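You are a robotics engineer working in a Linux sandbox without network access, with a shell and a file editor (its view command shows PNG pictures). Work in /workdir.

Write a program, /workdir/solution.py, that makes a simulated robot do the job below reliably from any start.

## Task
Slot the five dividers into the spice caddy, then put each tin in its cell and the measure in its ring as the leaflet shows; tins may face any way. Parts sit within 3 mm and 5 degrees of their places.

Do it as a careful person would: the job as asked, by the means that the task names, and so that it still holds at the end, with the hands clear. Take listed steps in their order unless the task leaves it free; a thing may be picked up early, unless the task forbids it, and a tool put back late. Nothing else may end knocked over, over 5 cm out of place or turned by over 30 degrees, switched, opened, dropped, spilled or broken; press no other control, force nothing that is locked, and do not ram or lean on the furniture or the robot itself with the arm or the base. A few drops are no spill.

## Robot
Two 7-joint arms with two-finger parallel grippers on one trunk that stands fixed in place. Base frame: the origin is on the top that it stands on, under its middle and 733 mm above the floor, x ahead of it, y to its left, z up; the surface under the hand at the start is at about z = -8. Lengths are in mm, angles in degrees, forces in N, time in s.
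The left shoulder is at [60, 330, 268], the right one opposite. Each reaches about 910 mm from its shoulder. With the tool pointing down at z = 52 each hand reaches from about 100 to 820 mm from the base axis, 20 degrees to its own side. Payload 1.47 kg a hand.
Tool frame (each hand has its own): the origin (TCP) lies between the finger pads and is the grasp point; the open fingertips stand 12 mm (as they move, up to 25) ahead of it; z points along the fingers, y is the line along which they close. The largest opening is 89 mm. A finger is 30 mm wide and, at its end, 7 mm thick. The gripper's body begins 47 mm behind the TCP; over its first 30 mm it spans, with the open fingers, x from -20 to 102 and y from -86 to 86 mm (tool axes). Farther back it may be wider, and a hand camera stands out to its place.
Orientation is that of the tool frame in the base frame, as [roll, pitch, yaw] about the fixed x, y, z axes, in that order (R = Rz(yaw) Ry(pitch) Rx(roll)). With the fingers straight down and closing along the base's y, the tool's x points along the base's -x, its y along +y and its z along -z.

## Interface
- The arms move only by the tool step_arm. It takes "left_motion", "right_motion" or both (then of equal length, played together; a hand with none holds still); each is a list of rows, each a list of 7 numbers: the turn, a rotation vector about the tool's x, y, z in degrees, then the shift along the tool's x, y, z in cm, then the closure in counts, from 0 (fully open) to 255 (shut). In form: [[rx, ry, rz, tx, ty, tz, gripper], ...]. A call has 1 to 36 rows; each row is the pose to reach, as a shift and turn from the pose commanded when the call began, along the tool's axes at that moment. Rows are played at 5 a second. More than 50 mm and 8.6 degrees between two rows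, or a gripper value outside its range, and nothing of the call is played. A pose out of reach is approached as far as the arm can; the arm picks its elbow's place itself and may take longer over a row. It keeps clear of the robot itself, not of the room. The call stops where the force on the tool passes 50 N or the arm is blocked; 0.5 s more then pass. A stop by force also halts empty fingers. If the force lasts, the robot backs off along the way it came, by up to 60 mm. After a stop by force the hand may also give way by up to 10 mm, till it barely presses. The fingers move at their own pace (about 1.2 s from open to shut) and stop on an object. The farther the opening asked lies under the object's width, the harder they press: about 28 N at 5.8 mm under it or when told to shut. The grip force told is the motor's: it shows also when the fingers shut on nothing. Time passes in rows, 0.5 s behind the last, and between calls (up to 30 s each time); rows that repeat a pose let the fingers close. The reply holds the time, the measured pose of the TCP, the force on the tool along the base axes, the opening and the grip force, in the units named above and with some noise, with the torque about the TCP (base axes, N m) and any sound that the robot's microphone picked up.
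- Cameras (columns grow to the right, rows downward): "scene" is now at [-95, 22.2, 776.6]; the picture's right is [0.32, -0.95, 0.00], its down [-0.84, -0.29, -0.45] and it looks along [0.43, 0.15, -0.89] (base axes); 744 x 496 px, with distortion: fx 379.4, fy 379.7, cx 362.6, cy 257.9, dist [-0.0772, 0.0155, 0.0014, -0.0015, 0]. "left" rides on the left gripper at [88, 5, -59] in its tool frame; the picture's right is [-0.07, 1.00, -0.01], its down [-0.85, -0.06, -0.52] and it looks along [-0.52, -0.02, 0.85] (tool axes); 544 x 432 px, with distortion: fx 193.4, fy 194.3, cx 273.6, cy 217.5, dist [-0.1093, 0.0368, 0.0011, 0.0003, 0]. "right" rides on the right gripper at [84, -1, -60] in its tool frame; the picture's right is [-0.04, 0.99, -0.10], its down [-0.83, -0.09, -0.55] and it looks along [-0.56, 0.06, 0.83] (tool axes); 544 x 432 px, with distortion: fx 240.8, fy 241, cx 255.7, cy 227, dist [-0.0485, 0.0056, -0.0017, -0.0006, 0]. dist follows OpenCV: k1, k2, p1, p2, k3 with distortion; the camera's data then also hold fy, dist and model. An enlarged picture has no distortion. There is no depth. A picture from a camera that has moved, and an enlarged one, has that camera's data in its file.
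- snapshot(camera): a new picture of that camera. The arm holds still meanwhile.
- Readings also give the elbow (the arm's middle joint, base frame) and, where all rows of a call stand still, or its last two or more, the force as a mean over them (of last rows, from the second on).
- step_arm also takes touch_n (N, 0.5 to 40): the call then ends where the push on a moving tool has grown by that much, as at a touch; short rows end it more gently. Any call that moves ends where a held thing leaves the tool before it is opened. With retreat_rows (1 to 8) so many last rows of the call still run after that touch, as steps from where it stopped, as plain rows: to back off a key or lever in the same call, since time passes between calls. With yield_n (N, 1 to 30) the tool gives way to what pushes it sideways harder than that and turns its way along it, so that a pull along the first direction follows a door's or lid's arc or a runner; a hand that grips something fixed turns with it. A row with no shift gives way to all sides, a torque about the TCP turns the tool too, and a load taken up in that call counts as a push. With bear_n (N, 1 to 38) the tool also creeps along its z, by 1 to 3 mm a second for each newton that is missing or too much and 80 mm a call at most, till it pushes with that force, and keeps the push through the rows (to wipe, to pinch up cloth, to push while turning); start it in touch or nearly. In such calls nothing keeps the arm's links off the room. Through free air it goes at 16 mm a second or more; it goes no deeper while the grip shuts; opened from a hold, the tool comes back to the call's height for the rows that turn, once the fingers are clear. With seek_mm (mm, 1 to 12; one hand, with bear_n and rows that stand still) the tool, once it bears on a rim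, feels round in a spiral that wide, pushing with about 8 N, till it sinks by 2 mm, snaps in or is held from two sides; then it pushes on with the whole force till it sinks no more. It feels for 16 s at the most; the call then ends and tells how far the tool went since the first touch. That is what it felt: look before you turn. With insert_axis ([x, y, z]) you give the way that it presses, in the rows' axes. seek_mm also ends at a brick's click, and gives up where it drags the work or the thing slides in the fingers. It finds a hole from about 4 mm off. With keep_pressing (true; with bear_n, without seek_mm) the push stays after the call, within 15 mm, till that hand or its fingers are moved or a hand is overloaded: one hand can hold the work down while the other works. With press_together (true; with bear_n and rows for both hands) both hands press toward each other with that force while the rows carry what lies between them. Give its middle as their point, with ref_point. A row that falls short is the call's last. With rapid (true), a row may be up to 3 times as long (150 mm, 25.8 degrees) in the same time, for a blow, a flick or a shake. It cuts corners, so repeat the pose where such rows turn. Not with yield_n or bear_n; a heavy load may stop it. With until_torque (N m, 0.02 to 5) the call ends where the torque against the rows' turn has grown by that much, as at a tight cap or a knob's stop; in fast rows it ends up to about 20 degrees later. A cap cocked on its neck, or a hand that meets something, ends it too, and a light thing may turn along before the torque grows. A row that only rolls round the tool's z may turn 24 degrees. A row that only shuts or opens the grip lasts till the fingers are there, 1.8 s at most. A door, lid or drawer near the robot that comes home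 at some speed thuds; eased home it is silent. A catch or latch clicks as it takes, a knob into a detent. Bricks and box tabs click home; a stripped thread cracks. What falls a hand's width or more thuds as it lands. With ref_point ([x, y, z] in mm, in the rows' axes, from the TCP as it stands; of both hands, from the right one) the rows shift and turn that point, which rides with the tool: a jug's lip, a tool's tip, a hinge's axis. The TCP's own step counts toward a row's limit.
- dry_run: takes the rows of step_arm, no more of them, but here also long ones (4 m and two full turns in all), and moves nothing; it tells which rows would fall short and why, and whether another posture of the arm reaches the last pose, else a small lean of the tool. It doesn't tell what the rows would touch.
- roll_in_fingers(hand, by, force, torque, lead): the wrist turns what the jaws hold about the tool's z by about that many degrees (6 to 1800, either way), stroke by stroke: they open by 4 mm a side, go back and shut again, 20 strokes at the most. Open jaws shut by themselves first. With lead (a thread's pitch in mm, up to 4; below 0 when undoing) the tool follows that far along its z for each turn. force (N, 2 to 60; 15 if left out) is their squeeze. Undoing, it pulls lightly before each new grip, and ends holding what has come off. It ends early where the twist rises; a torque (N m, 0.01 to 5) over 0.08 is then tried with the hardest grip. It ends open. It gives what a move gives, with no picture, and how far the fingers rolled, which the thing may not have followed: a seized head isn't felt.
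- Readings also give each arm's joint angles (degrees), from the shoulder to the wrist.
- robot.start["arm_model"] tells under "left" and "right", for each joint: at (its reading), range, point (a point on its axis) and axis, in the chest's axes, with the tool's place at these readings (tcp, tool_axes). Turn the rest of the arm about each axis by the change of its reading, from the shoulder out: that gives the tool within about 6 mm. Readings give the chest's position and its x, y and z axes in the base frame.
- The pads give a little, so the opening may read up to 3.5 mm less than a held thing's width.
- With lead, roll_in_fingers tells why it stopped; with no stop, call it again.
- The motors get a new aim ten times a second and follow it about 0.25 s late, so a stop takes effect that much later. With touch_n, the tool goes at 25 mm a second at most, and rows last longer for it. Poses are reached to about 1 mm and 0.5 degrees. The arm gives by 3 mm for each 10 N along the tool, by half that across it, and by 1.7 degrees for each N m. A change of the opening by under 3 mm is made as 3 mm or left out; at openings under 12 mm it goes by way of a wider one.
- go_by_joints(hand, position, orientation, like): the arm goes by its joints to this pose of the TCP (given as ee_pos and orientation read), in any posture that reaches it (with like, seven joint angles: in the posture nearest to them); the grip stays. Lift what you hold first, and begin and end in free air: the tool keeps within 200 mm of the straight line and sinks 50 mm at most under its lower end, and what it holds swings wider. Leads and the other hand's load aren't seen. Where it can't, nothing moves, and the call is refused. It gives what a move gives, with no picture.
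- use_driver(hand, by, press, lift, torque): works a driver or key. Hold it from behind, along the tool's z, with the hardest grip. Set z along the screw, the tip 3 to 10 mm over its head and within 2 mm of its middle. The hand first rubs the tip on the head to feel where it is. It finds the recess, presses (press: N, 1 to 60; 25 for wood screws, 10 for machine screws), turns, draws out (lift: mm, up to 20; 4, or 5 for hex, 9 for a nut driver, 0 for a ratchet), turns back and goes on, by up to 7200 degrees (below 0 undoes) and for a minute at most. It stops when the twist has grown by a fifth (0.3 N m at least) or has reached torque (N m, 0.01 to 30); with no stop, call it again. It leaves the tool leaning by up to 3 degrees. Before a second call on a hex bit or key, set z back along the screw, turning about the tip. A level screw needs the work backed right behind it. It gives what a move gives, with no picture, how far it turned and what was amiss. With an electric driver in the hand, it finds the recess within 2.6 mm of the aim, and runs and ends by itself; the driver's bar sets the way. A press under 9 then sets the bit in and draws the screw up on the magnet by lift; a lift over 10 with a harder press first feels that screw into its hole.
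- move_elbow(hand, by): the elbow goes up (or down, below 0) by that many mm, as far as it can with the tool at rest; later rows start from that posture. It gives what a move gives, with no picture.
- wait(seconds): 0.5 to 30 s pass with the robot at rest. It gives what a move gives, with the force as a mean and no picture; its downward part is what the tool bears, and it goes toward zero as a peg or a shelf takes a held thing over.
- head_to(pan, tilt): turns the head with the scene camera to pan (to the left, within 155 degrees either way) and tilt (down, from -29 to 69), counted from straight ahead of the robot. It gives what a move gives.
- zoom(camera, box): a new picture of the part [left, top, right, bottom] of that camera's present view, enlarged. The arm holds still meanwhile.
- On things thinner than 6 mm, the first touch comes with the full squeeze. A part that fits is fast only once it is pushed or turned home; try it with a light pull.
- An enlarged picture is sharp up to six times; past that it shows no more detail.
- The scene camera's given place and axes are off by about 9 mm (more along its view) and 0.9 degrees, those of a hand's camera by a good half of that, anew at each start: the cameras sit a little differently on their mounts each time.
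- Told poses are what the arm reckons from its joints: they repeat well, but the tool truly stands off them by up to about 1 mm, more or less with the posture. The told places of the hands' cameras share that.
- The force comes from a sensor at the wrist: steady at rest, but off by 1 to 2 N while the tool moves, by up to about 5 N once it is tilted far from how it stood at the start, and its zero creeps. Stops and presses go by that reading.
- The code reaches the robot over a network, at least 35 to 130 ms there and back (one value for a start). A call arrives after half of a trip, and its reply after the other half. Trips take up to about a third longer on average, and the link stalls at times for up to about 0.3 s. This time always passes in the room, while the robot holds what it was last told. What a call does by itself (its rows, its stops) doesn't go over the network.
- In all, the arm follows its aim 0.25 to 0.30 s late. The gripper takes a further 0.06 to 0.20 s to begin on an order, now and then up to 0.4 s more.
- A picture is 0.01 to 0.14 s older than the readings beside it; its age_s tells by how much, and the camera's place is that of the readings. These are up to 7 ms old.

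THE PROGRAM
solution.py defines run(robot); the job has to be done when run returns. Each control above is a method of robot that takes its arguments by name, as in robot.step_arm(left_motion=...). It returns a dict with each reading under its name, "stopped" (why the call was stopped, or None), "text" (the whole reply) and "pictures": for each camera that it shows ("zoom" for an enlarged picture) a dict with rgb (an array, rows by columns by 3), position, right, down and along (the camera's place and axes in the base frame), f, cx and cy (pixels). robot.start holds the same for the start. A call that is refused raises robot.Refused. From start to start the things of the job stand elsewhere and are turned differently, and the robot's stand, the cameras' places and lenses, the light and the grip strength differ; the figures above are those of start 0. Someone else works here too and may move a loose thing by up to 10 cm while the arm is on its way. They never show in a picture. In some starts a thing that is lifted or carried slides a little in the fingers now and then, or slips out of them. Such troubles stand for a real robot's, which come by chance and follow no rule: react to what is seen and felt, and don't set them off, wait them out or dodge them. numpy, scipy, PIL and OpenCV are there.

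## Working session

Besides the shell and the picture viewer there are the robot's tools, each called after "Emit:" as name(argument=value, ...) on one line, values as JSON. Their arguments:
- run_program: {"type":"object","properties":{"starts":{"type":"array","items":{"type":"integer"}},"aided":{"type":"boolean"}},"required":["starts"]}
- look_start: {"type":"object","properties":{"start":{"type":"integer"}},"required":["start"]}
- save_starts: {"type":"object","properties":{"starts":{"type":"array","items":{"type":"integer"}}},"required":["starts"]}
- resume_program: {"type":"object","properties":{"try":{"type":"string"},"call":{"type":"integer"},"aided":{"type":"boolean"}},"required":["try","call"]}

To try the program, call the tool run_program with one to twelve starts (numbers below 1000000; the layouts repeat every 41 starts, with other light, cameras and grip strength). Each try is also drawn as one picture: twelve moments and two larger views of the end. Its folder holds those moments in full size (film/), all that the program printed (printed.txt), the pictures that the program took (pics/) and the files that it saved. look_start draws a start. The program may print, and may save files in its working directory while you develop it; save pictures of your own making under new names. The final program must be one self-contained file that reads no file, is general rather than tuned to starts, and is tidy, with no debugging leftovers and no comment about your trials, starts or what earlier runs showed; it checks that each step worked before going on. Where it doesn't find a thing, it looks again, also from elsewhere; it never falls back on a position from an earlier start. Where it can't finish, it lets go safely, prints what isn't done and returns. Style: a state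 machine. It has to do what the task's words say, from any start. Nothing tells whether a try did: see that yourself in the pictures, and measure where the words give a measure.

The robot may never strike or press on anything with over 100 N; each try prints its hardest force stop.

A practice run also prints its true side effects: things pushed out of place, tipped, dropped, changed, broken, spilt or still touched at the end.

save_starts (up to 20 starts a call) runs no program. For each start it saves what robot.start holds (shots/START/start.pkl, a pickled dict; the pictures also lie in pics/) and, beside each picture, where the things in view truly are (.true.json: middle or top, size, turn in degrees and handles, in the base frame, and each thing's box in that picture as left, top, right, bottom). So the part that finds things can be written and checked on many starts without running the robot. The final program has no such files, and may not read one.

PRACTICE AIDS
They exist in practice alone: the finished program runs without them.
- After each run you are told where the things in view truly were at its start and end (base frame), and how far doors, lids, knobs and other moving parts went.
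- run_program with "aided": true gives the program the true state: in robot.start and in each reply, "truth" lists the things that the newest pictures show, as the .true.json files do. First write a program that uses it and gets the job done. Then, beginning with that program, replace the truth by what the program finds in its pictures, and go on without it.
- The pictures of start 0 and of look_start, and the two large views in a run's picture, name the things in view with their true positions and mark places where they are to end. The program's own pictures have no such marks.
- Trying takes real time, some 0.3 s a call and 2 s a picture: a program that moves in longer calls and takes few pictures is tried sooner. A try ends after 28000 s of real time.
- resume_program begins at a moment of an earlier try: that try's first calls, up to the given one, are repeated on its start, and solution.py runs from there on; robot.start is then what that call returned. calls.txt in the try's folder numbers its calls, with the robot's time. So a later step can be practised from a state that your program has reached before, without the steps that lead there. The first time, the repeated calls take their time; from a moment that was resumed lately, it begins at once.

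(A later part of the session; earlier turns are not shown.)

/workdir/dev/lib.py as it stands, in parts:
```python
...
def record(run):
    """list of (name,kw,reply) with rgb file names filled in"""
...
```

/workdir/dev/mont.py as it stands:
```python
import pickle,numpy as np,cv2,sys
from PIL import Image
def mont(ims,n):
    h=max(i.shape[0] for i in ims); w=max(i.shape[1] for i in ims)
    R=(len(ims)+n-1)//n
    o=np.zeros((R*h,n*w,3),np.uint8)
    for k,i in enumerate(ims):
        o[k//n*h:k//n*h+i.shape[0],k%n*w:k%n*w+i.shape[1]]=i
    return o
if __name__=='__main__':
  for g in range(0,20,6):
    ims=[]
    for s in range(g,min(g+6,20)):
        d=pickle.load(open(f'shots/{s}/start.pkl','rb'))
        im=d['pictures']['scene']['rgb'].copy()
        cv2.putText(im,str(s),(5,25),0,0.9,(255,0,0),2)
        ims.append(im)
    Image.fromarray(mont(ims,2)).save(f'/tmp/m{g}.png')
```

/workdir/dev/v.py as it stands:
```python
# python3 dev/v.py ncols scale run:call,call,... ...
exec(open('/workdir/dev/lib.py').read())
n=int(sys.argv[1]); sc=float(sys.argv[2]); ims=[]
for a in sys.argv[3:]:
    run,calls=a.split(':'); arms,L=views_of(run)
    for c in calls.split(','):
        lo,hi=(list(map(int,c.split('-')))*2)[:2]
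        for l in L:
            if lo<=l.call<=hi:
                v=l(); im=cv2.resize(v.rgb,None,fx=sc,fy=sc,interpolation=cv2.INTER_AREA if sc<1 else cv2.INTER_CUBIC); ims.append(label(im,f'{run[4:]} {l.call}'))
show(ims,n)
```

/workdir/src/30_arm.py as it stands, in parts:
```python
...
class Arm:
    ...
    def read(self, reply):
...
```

Emit:
run_program(starts=[0,2,7], aided=true)

```text
start 0: the program ran to its end; ended at 350 s after 239 calls; force stops 1, the hardest at 50 N; side effects: sc long1 is still touched; picture: runs/010_start0/film.png
truly, at the start (base frame, mm): bamboo spice caddy middle [326.0, 167.0, 12.0], turned -16.0 degrees; long caddy divider middle [313.0, 608.0, 11.0], turned -177.0 degrees; long caddy divider middle [316.0, 561.0, 11.0], turned -177.0 degrees; short caddy divider middle [333.0, 515.0, 11.0], turned -164.0 degrees; short caddy divider middle [322.0, 467.0, 11.0], turned -177.0 degrees; short caddy divider middle [324.0, 420.0, 11.0], turned -177.0 degrees; caraway tin middle [318.0, -80.0, 26.0], turned 67.0 degrees; cayenne tin middle [306.0, -257.0, 26.0], turned 86.0 degrees; cinnamon tin middle [497.0, -124.0, 26.0], turned 53.0 degrees; fennel tin middle [392.0, -146.0, 26.0], turned 141.0 degrees; garlic tin middle [500.0, -220.0, 26.0], turned 54.0 degrees; juniper tin middle [252.0, -150.0, 26.0], turned -114.0 degrees; nigella tin middle [196.0, -242.0, 22.0], turned 167.0 degrees; oregano tin middle [324.0, -168.0, 26.0], turned -100.0 degrees; paprika tin middle [136.0, -80.0, 22.0], turned 69.0 degrees; poppy tin middle [475.0, -32.0, 26.0], turned -156.0 degrees
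truly, at the end (base frame, mm): bamboo spice caddy middle [326.0, 167.0, 12.0], turned -16.0 degrees; long caddy divider middle [313.0, 608.0, 11.0], turned -177.0 degrees; long caddy divider middle [290.0, 144.0, 32.0], turned 164.0 degrees; short caddy divider middle [333.0, 515.0, 11.0], turned -164.0 degrees; short caddy divider middle [322.0, 467.0, 11.0], turned -177.0 degrees; short caddy divider middle [324.0, 420.0, 11.0], turned -177.0 degrees; caraway tin middle [318.0, -80.0, 26.0], turned 67.0 degrees; cayenne tin middle [306.0, -257.0, 26.0], turned 86.0 degrees; cinnamon tin middle [497.0, -124.0, 26.0], turned 53.0 degrees; fennel tin middle [392.0, -146.0, 26.0], turned 141.0 degrees; garlic tin middle [500.0, -220.0, 26.0], turned 54.0 degrees; juniper tin middle [252.0, -150.0, 26.0], turned -114.0 degrees; nigella tin middle [196.0, -242.0, 22.0], turned 167.0 degrees; oregano tin middle [324.0, -168.0, 26.0], turned -100.0 degrees; paprika tin middle [136.0, -80.0, 22.0], turned 69.0 degrees; poppy tin middle [475.0, -32.0, 26.0], turned -156.0 degrees
Giving up: the long divider did not go down into its place.
Not done: long divider 1, long divider 2, short divider 1, short divider 2, short divider 3, tin 1 of row 1, tin 2 of row 1, tin 3 of row 1, tin 4 of row 1, tin 1 of row 2, tin 2 of row 2, tin 3 of row 2, tin 4 of row 2, tin 1 of row 3, tin 2 of row 3, tin 3 of row 3, tin 4 of row 3, measure

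start 2: the program ran to its end; ended at 498 s after 333 calls; force stops 0; side effects: sc long1 is still touched; picture: runs/010_start2/film.png
truly, at the start (base frame, mm): bamboo spice caddy middle [534.0, -50.0, -163.0], turned -17.0 degrees; long caddy divider middle [477.0, -492.0, -164.0], turned -11.0 degrees; long caddy divider middle [480.0, -429.0, -164.0], turned -12.0 degrees; short caddy divider middle [489.0, -388.0, -164.0], turned -12.0 degrees; short caddy divider middle [498.0, -347.0, -164.0], turned -12.0 degrees; short caddy divider middle [507.0, -306.0, -164.0], turned -12.0 degrees; caraway tin middle [401.0, 369.0, -151.0], turned -173.0 degrees; cayenne tin middle [581.0, 363.0, -151.0], turned -11.0 degrees; cinnamon tin middle [396.0, 288.0, -151.0], turned 146.0 degrees; fennel tin middle [481.0, 167.0, -151.0], turned 24.0 degrees; garlic tin middle [449.0, 331.0, -151.0], turned -112.0 degrees; juniper tin middle [755.0, 208.0, -155.0], turned 70.0 degrees; nigella tin middle [482.0, 284.0, -151.0], turned -2.0 degrees; oregano tin middle [625.0, 186.0, -151.0], turned -156.0 degrees; paprika tin middle [777.0, 276.0, -155.0], turned -158.0 degrees; poppy tin middle [579.0, 276.0, -151.0], turned 85.0 degrees
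truly, at the end (base frame, mm): bamboo spice caddy middle [534.0, -50.0, -163.0], turned -17.0 degrees; long caddy divider middle [476.0, -492.0, -164.0], turned -12.0 degrees; long caddy divider middle [516.0, -15.0, -132.0], turned -17.0 degrees; short caddy divider middle [548.0, -26.0, -158.0], turned -16.0 degrees; short caddy divider middle [498.0, -347.0, -164.0], turned -13.0 degrees; short caddy divider middle [507.0, -305.0, -164.0], turned -13.0 degrees; caraway tin middle [401.0, 369.0, -151.0], turned -173.0 degrees; cayenne tin middle [581.0, 363.0, -151.0], turned -11.0 degrees; cinnamon tin middle [396.0, 288.0, -151.0], turned 146.0 degrees; fennel tin middle [481.0, 167.0, -151.0], turned 24.0 degrees; garlic tin middle [449.0, 331.0, -151.0], turned -112.0 degrees; juniper tin middle [755.0, 208.0, -155.0], turned 70.0 degrees; nigella tin middle [482.0, 284.0, -151.0], turned -2.0 degrees; oregano tin middle [625.0, 186.0, -151.0], turned -156.0 degrees; paprika tin middle [777.0, 276.0, -155.0], turned -158.0 degrees; poppy tin middle [579.0, 276.0, -151.0], turned 85.0 degrees
Giving up: the long divider did not go down into its place.
Not done: long divider 1, long divider 2, short divider 1, short divider 2, short divider 3, tin 1 of row 1, tin 2 of row 1, tin 3 of row 1, tin 4 of row 1, tin 1 of row 2, tin 2 of row 2, tin 3 of row 2, tin 4 of row 2, tin 1 of row 3, tin 2 of row 3, tin 3 of row 3, tin 4 of row 3, measure

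start 7: the program ran to its end; ended at 148 s after 107 calls; force stops 0; side effects: none; picture: runs/010_start7/film.png
truly, at the start (base frame, mm): bamboo spice caddy middle [525.0, 11.0, -164.0], turned 174.0 degrees; long caddy divider middle [528.0, -417.0, -165.0], turned -3.0 degrees; long caddy divider middle [530.0, -373.0, -165.0], turned -3.0 degrees; short caddy divider middle [533.0, -328.0, -165.0], turned -3.0 degrees; short caddy divider middle [535.0, -283.0, -165.0], turned -3.0 degrees; short caddy divider middle [539.0, -259.0, -165.0], turned -3.0 degrees; caraway tin middle [405.0, 267.0, -151.0], turned -42.0 degrees; cayenne tin middle [769.0, 201.0, -155.0], turned 19.0 degrees; cinnamon tin middle [384.0, 359.0, -151.0], turned -71.0 degrees; fennel tin middle [713.0, 361.0, -155.0], turned 133.0 degrees; garlic tin middle [472.0, 422.0, -151.0], turned 28.0 degrees; juniper tin middle [530.0, 423.0, -151.0], turned -9.0 degrees; nigella tin middle [376.0, 419.0, -151.0], turned -168.0 degrees; oregano tin middle [610.0, 353.0, -151.0], turned -144.0 degrees; paprika tin middle [468.0, 332.0, -151.0], turned -7.0 degrees; poppy tin middle [598.0, 264.0, -151.0], turned 158.0 degrees
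truly, at the end (base frame, mm): bamboo spice caddy middle [490.0, -41.0, -164.0], turned 173.0 degrees; long caddy divider middle [528.0, -417.0, -165.0], turned -3.0 degrees; long caddy divider middle [530.0, -373.0, -165.0], turned -3.0 degrees; short caddy divider middle [533.0, -328.0, -165.0], turned -3.0 degrees; short caddy divider middle [535.0, -283.0, -165.0], turned -3.0 degrees; short caddy divider middle [539.0, -259.0, -165.0], turned -3.0 degrees; caraway tin middle [405.0, 267.0, -151.0], turned -42.0 degrees; cayenne tin middle [769.0, 201.0, -155.0], turned 19.0 degrees; cinnamon tin middle [384.0, 359.0, -151.0], turned -71.0 degrees; fennel tin middle [713.0, 361.0, -155.0], turned 133.0 degrees; garlic tin middle [472.0, 422.0, -151.0], turned 28.0 degrees; juniper tin middle [530.0, 423.0, -151.0], turned -9.0 degrees; nigella tin middle [376.0, 419.0, -151.0], turned -168.0 degrees; oregano tin middle [610.0, 353.0, -151.0], turned -144.0 degrees; paprika tin middle [468.0, 332.0, -151.0], turned -7.0 degrees; poppy tin middle [598.0, 264.0, -151.0], turned 158.0 degrees
Giving up: the caddy could not be measured.
Not done: everything
```

```bash
cd /workdir && cut -c1-210 runs/010_start0/log.txt | grep -v found | head -75; echo; cut -c1-200 runs/010_start7/log.txt | head -22
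```

```text
[0 0s] stand_ready
[4 10s] find_work
[23 32s] caddy [303.1  175.53  28.8 ] 163.74 1.05 0.78
[23 32s] leaflet (0.598736047744751, 276, 205)
[23 32s] calibrate
[41 56s] rough right 6 [307.42 172.45  31.92] 163.72 104.23 1.0 [-0.24  3.5  -3.68  0.51  0.26 -0.68]
[41 56s] ring 0.97
[41 56s] ring 55.39
[46 66s]   stopped right stopped in row 5 (right hand): the force on the tool changed by as much as was asked; the commanded pose now lies on the row's line, as far along as t [307.4 172.3  27.1  64.    0.1   0
[46 66s] floor [307.4 172.3  27.1  64.    0.1   0.2] 4.86 [0.1 0.  0. ]
[47 68s] calibrated right 6 [307.88 172.25  36.78] -16.14 103.64 0.76 [ 0.92  5.21 -7.02  0.81  0.17 -0.82]
[47 68s] tint [1.11 1.27 1.4 ]
[63 89s] rough left 5 [307.4  172.17  31.21] -16.35 104.38 1.0 [-0.11 -4.39 -2.92  0.08  0.26  0.23]
[63 89s] ring 85.86
[63 89s] ring 3.28
[68 99s]   stopped left stopped in row 4 (left hand): the force on the tool changed by as much as was asked; the commanded pose now lies on the row's line, as far along as th [308.9 171.4  27.8 -32.4   0.1   0.
[68 99s] floor [308.9 171.4  27.8 -32.4   0.1   0.1] 6.32 [-0.1  0.3  0.5]
[69 100s] calibrated left 5 [307.2  171.94  37.53] -16.33 103.58 0.78 [ 0.32  0.4  -6.87  0.5   0.22  0.17]
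[69 100s] tint [0.9  1.07 1.16]
[69 100s] read_leaflet
[72 103s] plan 0.89 0.5 (131, 97)
[72 103s] search
[82 119s] scanned [254.58 519.26  -1.83] 3 [2, 3, 0, 1]
[93 142s] scanned [ 299.95 -179.27   -1.83] 3 [2, 3, 11, 1]
[100 158s] scanned [157.52 162.22  -1.83] 2 [2, 2, 12, 1]
[107 175s]   route [[  49.93 -217.7   510.68  203.59   15.      0.  ]
 [ -85.53 -165.37  400.68  242.43    5.      0.  ]]
[111 181s] scanned [  83.66 -243.42   -1.83] 3 [2, 2, 11, 1]
[111 181s]   route [[ -85.53 -165.37  590.68  242.43    5.      0.  ]
 [ 121.63 -381.98  590.68   98.71    7.5     0.  ]
 [ 328.8  -598.58  380.    -45.     10.      0.  ]]
[123 212s] scanned [ 31.8  554.89  -1.83] 3 [2, 3, 11, 1]
[133 231s] scanned [ 349.34 -476.69   -1.83] 3 [2, 3, 10, 1]
[143 245s] scanned [265.07 820.57  -1.83] 3 [2, 3, 10, 1]
[143 245s] choose
[143 245s] PLAN long divider 2 left 2.39 True [349.34 561.22  32.55   3.71   0.46  -0.  ] [328.29 133.39  40.51 -16.33   0.    -0.  ]
[143 245s] approach
[147 253s]    close [-1.25  1.94  2.37] 0.49 1.0 None 
[147 253s] grasp
[150 259s]    grip 6.3 6.21 [ 0.07  0.3  -0.08  0.18 -0.01 -0.2 ] [-0.1 -0.1  0.5]
[152 261s] carry
[157 266s]    in hand [ 4.57  0.4  -0.36] [0.   0.18 0.06] 0.78 6.3 [ 0.1  0.  -0.5]
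[157 266s]    caddy [-0.27 -0.27 -0.05] -0.03 0.96 (np.int64(31), np.int64(75))
[157 266s]    place 0.4 [323.24 134.09  40.91 -16.42   0.18   0.  ]
[157 266s] slot_in
[158 268s]    home [0.35 0.28 1.71 0.12 0.12 0.2 ]
[159 269s]    home [-0.15  0.18  0.71 -0.38 -0.28 -0.1 ]
[160 270s]    home [-0.65  0.38 -0.89  0.12  0.42 -0.2 ]
[162 273s]    step [-0.25  0.28  0.01  0.12  0.02  0.2 ] [0.32 0.01 0.09] [-0.   -0.04 -0.01]
[164 274s]    step [-0.05  0.28  0.01  0.22  0.12  0.2 ] [0.17 0.17 0.39] [ 0.01 -0.01 -0.01]
[166 276s]    step [-0.02 -0.25  1.24  0.12 -0.58  0.3 ] [ 0.59 -0.08 -2.1 ] [ 0.03 -0.34  0.04]
[168 277s]    step [-0.64  0.01  0.94  0.12 -0.48  0.2 ] [ 1.07 -0.22 -2.1 ] [-0.03 -0.35  0.01]
[169 277s] set_down
[170 279s]   stopped left stopped in row 5 (left hand): the force on the tool passed its limit at 50 N (the readings are from after the stop); the commanded pose is now the mea [322.9 134.5  52.9 -16.3  -0.5   
[170 279s]    down 11.99 [-0.34  0.41 11.99  0.12 -0.68  0.1 ] [-0.14  0.25 -1.  ] [ 0.03  0.11 -0.  ]
[170 279s] TROUBLE the long divider did not go down into its place
[170 279s] recover
[175 284s]    caddy [-0.48 -0.05  1.27] 0.05 1.0 (np.int64(59), np.int64(56))
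[175 284s] carry
[180 290s]    in hand [ 1.68 -0.07 -0.06] [-0.    0.03 -0.09] 0.61 6.3 [-0.4 -0.1 -0.1]
[180 290s]    caddy [ 0.5   0.16 -0.97] -0.05 0.97 (np.int64(31), np.int64(76))
[180 290s]    place 0.4 [321.65 134.8   41.29 -16.33   0.21   0.  ]
[180 290s] slot_in
[181 291s]    home [ 0.13  0.07  2.36  0.03  0.19 -0.  ]
[182 292s]    home [ 0.13  0.37 -0.44  0.03  0.09  0.1 ]
[183 293s]    home [ 0.33  0.37 -0.44  0.03 -0.21 -0.2 ]
[185 296s]    step [-0.17  0.37 -0.44  0.03  0.09  0.1 ] [-0.03  0.22  0.3 ] [ 0.02  0.01 -0.  ]
[187 298s]    step [ 0.23  0.48 -0.34  0.03  0.09  0.1 ] [-0.15  0.15  0.41] [0.02 0.03 0.01]
[189 299s]    step [-0.43 -0.26 -0.14  0.03 -0.41  0.1 ] [-0.04  0.22  0.2 ] [ 0.02  0.02 -0.  ]
[191 301s]    step [-0.15  0.5  -0.54  0.03 -0.41  0.1 ] [-0.19  0.06  0.3 ] [-0.01  0.03 -0.  ]
[192 301s] set_down
[193 302s]   stopped left stopped in row 5 (left hand): the force on the tool changed by as much as was asked; the commanded pose now lies on the row's line, as far along as th [321.5 134.3  52.8 -16.3  -0.2   
[193 302s]    down 11.51 [-0.15 -0.5  11.51  0.03 -0.41  0.1 ] [-0.26  0.18  0.4 ] [ 0.02  0.05 -0.  ]
[193 302s] TROUBLE the long divider did not go down into its place
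[193 302s] recover

[0 0s] stand_ready
[4 12s] find_work
[23 34s] caddy [ 552.68   10.25 -157.82] 174.24 1.01 0.65
[23 34s] leaflet (0.7458234429359436, 90, 205)
[23 34s] calibrate
[38 55s] rough right 5 [ 544.34    9.44 -145.2 ] 173.92 99.31 1.0 [ 1.43  6.82 -0.79 -0.09 -0.44  0.23]
[38 55s] ring 60.58
[38 55s] ring -4.45
[43 65s]   stopped right stopped in row 4 (right hand): the force on the tool changed by as much as was asked; the commanded pose now lies on the row's line, as far along as t [ 544.7    9.3 -148.2   
[43 65s] floor [ 544.7    9.3 -148.2   35.1    0.     0.1] 5.1 [-0.6 -0.1  1. ]
[44 66s] calibrated right 5 [ 544.25    9.44 -140.1 ] 172.98 98.67 0.79 [ 2.72  9.88 -3.85  0.09 -0.99  1.06]
[44 66s] tint [0.98 0.95 0.75]
[60 87s] rough left 5 [ 542.43   13.57 -138.13] 171.98 110.64 0.16 [ -3.08   1.19 -11.83  -0.29  -0.22   1.14]
[60 87s] TROUBLE the caddy could not be measured
[60 87s] calibrate
[77 110s] rough right 5 [ 536.17   -6.5  -176.25] 173.11 105.41 0.18 [ 1.33  4.93  3.67 -0.41 -0.34 -0.03]
[77 110s] TROUBLE the caddy could not be measured
[77 110s] calibrate
[92 129s] rough right 5 [ 539.56   -4.67 -174.24] 172.9 107.07 0.2 [ 2.14  7.84  4.4   0.04 -0.48  0.06]
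[92 129s] TROUBLE the caddy could not be measured
[92 129s] calibrate
[107 148s] rough right 5 [ 540.36   -8.02 -166.93] 173.72 115.95 0.18 [ -4.98  17.92 -10.87   0.94  -0.59  -0.52]
```

```bash
cd /workdir && python3 - <<'EOF'
exec(open('/workdir/dev/lib.py').read())
R=[r for r in record('010_start0') if isinstance(r[2],dict)]
for i in (45,46,169,170,193): print(i,R[i][0],np.array(list(R[i][1].values())[0])[:,5] if R[i][0]=='step_arm' else '',R[i][2]['stopped'],[l for l in R[i][2]['text'].split('\n') if not l.startswith(('left_','right_','chest','stopped'))],[t for t in R[i][2].get('truth',[]) if 'long' in t['name']][-1:])
EOF
cut -c1-210 runs/010_start2/log.txt | grep -E "rough|floor|calibrated|scanned|down|in hand|close|TROUBLE|PLAN|pressed"; python3 dev/v.py 3 1 010_start0:147,156,157,163,169,171
```

```text
45 step_arm [0.35 0.7  0.7 ] None ['t: 64.7', "right joints allow a turn about the tool's z of: [210.0, -210.0]", 'head pan, tilt: [18.9, 63.2]'] [{'name': 'long caddy divider', 'centre': [316.0, 561.0, 11.0], 'size': [259.0, 6.0, 29.0], 'yaw': -177.0, 'tilt': 0, 'foot_top_z': [-3.0, 26.0]}]
46 step_arm [0.15 0.29 0.44 0.58 0.73 0.87 1.02 1.16 1.31 1.45 1.6  1.6 ] stopped in row 5 (right hand): the force on the tool changed by as much as was asked; the commanded pose now lies on the row's line, as far along as the tool got ['t: 66.3', "right joints allow a turn about the tool's z of: [210.0, -210.0]", 'head pan, tilt: [18.9, 63.2]'] [{'name': 'long caddy divider', 'centre': [316.0, 561.0, 11.0], 'size': [259.0, 6.0, 29.0], 'yaw': -177.0, 'tilt': 0, 'foot_top_z': [-3.0, 26.0]}]
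169 snapshot  None ['taken'] [{'name': 'long caddy divider', 'centre': [292.0, 143.0, 44.0], 'size': [259.0, 6.0, 29.0], 'yaw': 164.0, 'tilt': 1, 'foot_top_z': [26.0, 61.0]}]
170 step_arm [0.48 0.96 1.44 1.91 1.91] stopped in row 5 (left hand): the force on the tool passed its limit at 50 N (the readings are from after the stop); the commanded pose is now the measured one ['t: 278.8', "left joints allow a turn about the tool's z of: [200.0, -160.0]", 'head pan, tilt: [18.9, 63.2]', 'stops so far: 1, the hardest at 50 N'] [{'name': 'long caddy divider', 'centre': [292.0, 144.0, 33.0], 'size': [259.0, 6.0, 29.0], 'yaw': 164.0, 'tilt': 7, 'foot_top_z': [3.0, 63.0]}]
193 step_arm [0.48 0.96 1.44 1.91 1.91] stopped in row 5 (left hand): the force on the tool changed by as much as was asked; the commanded pose now lies on the row's line, as far along as the tool got ['t: 302.5', "left joints allow a turn about the tool's z of: [200.0, -160.0]", 'head pan, tilt: [18.9, 63.2]', 'stops so far: 1, the hardest at 50 N'] [{'name': 'long caddy divider', 'centre': [291.0, 144.0, 32.0], 'size': [259.0, 6.0, 29.0], 'yaw': 164.0, 'tilt': 7, 'foot_top_z': [3.0, 62.0]}]
[38 56s] rough right 5 [ 516.97  -44.45 -145.8 ] 162.94 93.53 1.0 [-1.99 -0.49 -3.07 -0.21  0.22  0.01]
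[43 66s] floor [ 516.7  -43.8 -147.1   32.     0.     0. ] 4.96 [-0.5 -0.3  2.7]
[44 67s] calibrated right 5 [ 517.32  -44.44 -140.84] -18.05 90.73 0.83 [-2.34  1.55 -1.3  -0.2   0.2   1.05]
[60 89s] rough left 5 [ 517.83  -45.72 -147.26] -17.28 94.48 0.99 [-1.31 -1.84 -5.63 -0.78 -0.05  0.07]
[65 99s] floor [ 518.5  -46.2 -146.7  -39.4    0.     0. ] 7.12 [0.  0.1 0.1]
[66 100s] calibrated left 5 [ 517.6   -45.65 -140.14] -17.08 92.99 0.66 [-2.86  5.55 -7.74  0.29  0.24  0.04]
[84 127s] scanned [ 564.28  302.52 -175.48] 3 [0, 0, 12, 0]
[95 148s] scanned [ 530.85 -396.68 -175.48] 3 [2, 3, 12, 0]
[104 162s] scanned [ 667.43  -52.81 -175.48] 3 [2, 3, 11, 0]
[114 186s] scanned [ 786.42  341.95 -175.48] 3 [2, 3, 12, 0]
[124 200s] scanned [ 748.21 -457.13 -175.48] 3 [3, 3, 12, 0]
[134 218s] scanned [ 548.65  603.61 -175.48] 3 [3, 3, 12, 0]
[144 232s] scanned [ 486.55 -694.91 -175.48] 3 [3, 3, 12, 0]
[144 232s] PLAN long divider 1 right 2.44 True [ 489.71 -383.58 -144.32  -12.94   -0.74   -0.03] [ 552.46  -27.17 -136.77  -17.08    0.     -0.  ]
[148 240s]    close [2.12 4.08 1.07] 0.65 0.8 None 
[158 252s]    in hand [ 6.51  0.96 -0.27] [ 0.    0.08 -0.71] 0.8 5.5 [ 0.2 -0.1  0.1]
[170 263s] set_down
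[171 265s]    down 5.59 [ 0.52  0.17  5.59  0.22 -0.08 -0.1 ] [ 0.26 -0.18 -0.4 ] [-0.02 -0.04 -0.  ]
[176 272s]    pressed 4.07 [-0.2  0.2  0.5]
[178 273s] TROUBLE the long divider does not sit on the caddy's floor
[193 291s] scanned [ 459.53 -380.55 -180.01] 3 [0, 2, 12, 0]
[203 310s] scanned [ 562.24  302.53 -180.01] 3 [0, 2, 12, 0]
[213 328s] scanned [ 528.81 -396.67 -180.01] 3 [2, 2, 12, 0]
[222 342s] scanned [ 665.39  -52.8  -180.01] 3 [2, 2, 10, 1]
[232 367s] scanned [ 784.38  341.96 -180.01] 3 [2, 2, 11, 1]
[242 384s] scanned [ 746.17 -457.12 -180.01] 3 [3, 0, 11, 0]
[252 405s] scanned [ 546.61  603.62 -180.01] 3 [3, 0, 11, 0]
[262 421s] scanned [ 484.51 -694.9  -180.01] 3 [3, 0, 11, 0]
[262 421s] PLAN long divider 1 right 2.44 True [ 502.92 -433.58 -144.04  -13.76    0.02    0.  ] [ 550.74  -27.77 -141.3   -18.07    0.     -0.  ]
[266 432s]    close [-1.25  0.44 -0.53] 0.56 1.0 None 
[276 446s]    in hand [ 5.85  0.84 -0.06] [-0.   -0.02 -0.81] 1.0 5.5 [0.1 0.7 0.8]
[286 455s] set_down
[287 456s]    down 29.71 [ 3.25 -0.06 29.71 -0.07  1.02  0.3 ] [ 0.07 -0.86 -1.39] [-0.09 -0.06  0.03]
[287 456s] TROUBLE the long divider did not go down into its place
[297 466s]    in hand [ 3.95  0.4  -0.09] [ 0.    0.04 -0.24] 0.9 5.5 [-0.3  0.5  0.5]
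[309 476s] set_down
[310 477s]    down 28.69 [ 2.62  0.82 28.69 -0.21 -0.42  0.4 ] [-0.53 -0.68 -1.09] [-0.06  0.09 -0.  ]
[310 477s] TROUBLE the long divider did not go down into its place
[320 486s]    in hand [2.07 0.03 0.14] [-0.   -0.04  0.08] 0.9 5.5 [-0.2  0.5  0.7]
[332 497s] set_down
[333 498s]    down 28.32 [ 1.72  0.44 28.32  0.08 -0.39 -0.1 ] [-0.62 -0.65 -1.1 ] [-0.11  0.1   0.02]
[333 498s] TROUBLE the long divider did not go down into its place
```

View /tmp/m.png

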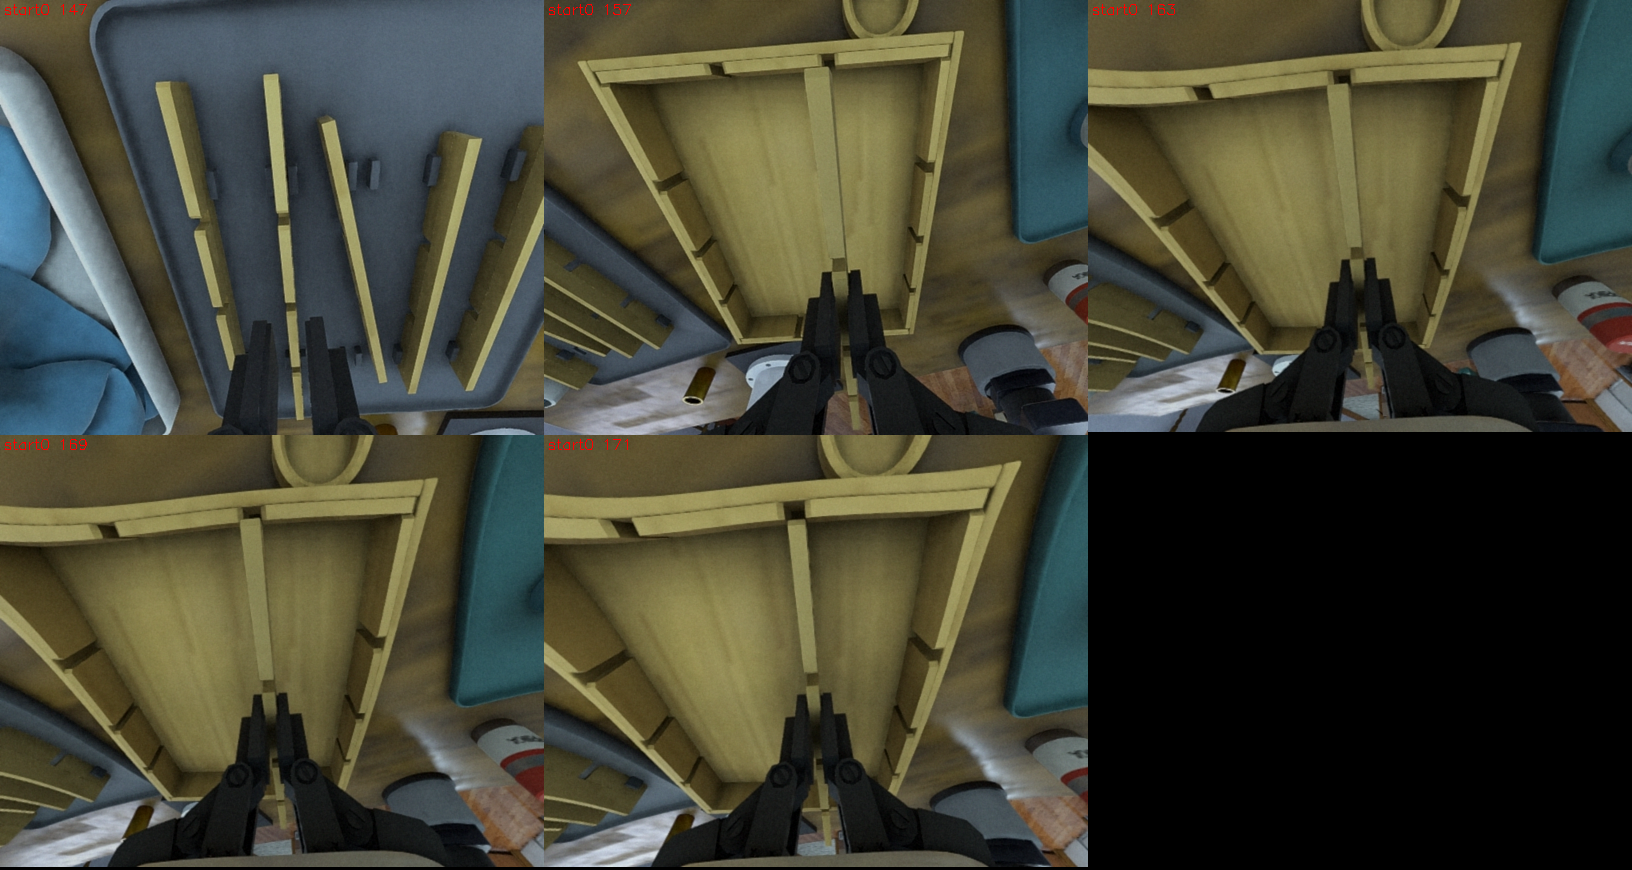

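```bash
cd /workdir && cut -c1-150 runs/010_start0/log.txt | grep -E "^\[(82|93|100) "; cut -c1-150 runs/010_start2/log.txt | grep -E "^\[(95|124) "; python3 dev/v.py 3 1 010_start0:83-93 010_start2:85-95,115-124
```

```text
[82 119s]    found measure [106.93 457.35  14.09] 0.72 0.77 True
[82 119s]    found long divider [315.35 609.03  14.14] 0.26 0.7 True
[82 119s]    found long divider [318.38 562.23  14.12] 0.13 0.79 True
[82 119s]    found short divider [335.11 516.68  14.1 ] 0.79 0.9 True
[82 119s]    found short divider [323.64 468.18  14.53] 0.45 0.92 True
[82 119s]    found short divider [326.05 421.88  15.45] 0.31 0.95 True
[82 119s] scanned [254.58 519.26  -1.83] 3 [2, 3, 0, 1]
[93 142s]    found tin [420.56 -66.77  22.43] 0.69 0.96 True
[93 142s]    found tin [ 403.91 -237.91   23.26] 1.08 0.86 True
[93 142s]    found tin [ 394.62 -145.02   23.25] 0.64 0.87 True
[93 142s]    found tin [ 307.5  -257.97   24.26] 0.53 0.91 True
[93 142s]    found tin [ 503.41 -219.35   23.78] 0.47 0.87 True
[93 142s]    found tin [ 251.9  -150.28   23.93] 1.95 0.85 True
[93 142s]    found tin [318.91 -78.05  23.41] 0.45 0.85 True
[93 142s]    found tin [ 325.38 -167.52   22.73] 1.48 0.81 True
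[93 142s]    found tin [134.35 -79.35  18.46] 1.22 0.93 False
[93 142s]    found tin [ 500.62 -122.29   23.23] 0.52 0.81 True
[93 142s]    found tin [477.78 -28.76  22.  ] 1.33 0.73 True
[93 142s]    found tin [134.77 -79.84  40.76] 10.51 0.82 True
[93 142s]    found tin [441.94 143.96  26.71] 91.97 0.6 True
[93 142s] scanned [ 299.95 -179.27   -1.83] 3 [2, 3, 11, 1]
[100 158s]    found tin [137.92 -79.81  25.43] 3.85 0.86 True
[100 158s]    found tin [ 256.75 -126.63   50.69] 18.03 0.79 True
[100 158s]    found tin [319.02 -79.61  28.52] 6.21 0.81 True
[100 158s]    found tin [417.47 -62.92  36.86] 1.94 0.98 False
[100 158s]    found tin [421.61  84.11  25.94] 16.18 0.6 True
[100 158s] scanned [157.52 162.22  -1.83] 2 [2, 2, 12, 1]
[95 148s]    found measure [ 697.45 -341.77 -164.09] 4.46 0.59 False
[95 148s]    found long divider [ 478.94 -429.32 -164.88] 0.07 0.78 True
[95 148s]    found long divider [ 475.63 -492.41 -165.16] 0.13 0.93 True
[95 148s]    found short divider [ 508.45 -307.08 -163.88] 0.04 0.89 True
[95 148s]    found short divider [ 498.78 -347.63 -164.38] 0.03 0.86 True
[95 148s]    found short divider [ 489.16 -388.43 -164.32] 0.17 0.88 True
[95 148s] scanned [ 530.85 -396.68 -175.48] 3 [2, 3, 12, 0]
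[124 200s]    found measure [ 701.15 -335.79 -164.81] 5.93 0.52 False
[124 200s]    found short divider [ 513.72 -495.3  -165.73] 0.05 0.88 True
[124 200s]    found long divider [ 473.39 -486.71 -166.11] 0.53 1.0 False
[124 200s]    found short divider [ 540.22 -308.13 -152.11] 0.06 0.7 True
[124 200s]    found short divider [ 522.41 -434.29 -165.83] 0.02 0.79 True
[124 200s]    found long divider [ 475.63 -423.23 -165.66] 0.07 0.95 False
[124 200s]    found long divider [ 497.66 -341.39 -152.55] 0.04 0.52 True
[124 200s]    found long divider [ 462.27 -377.29 -164.06] 0.74 0.71 True
[124 200s]    found measure [ 642.02 -143.94 -169.53] 84.06 0.51 False
[124 200s] scanned [ 748.21 -457.13 -175.48] 3 [3, 3, 12, 0]
```

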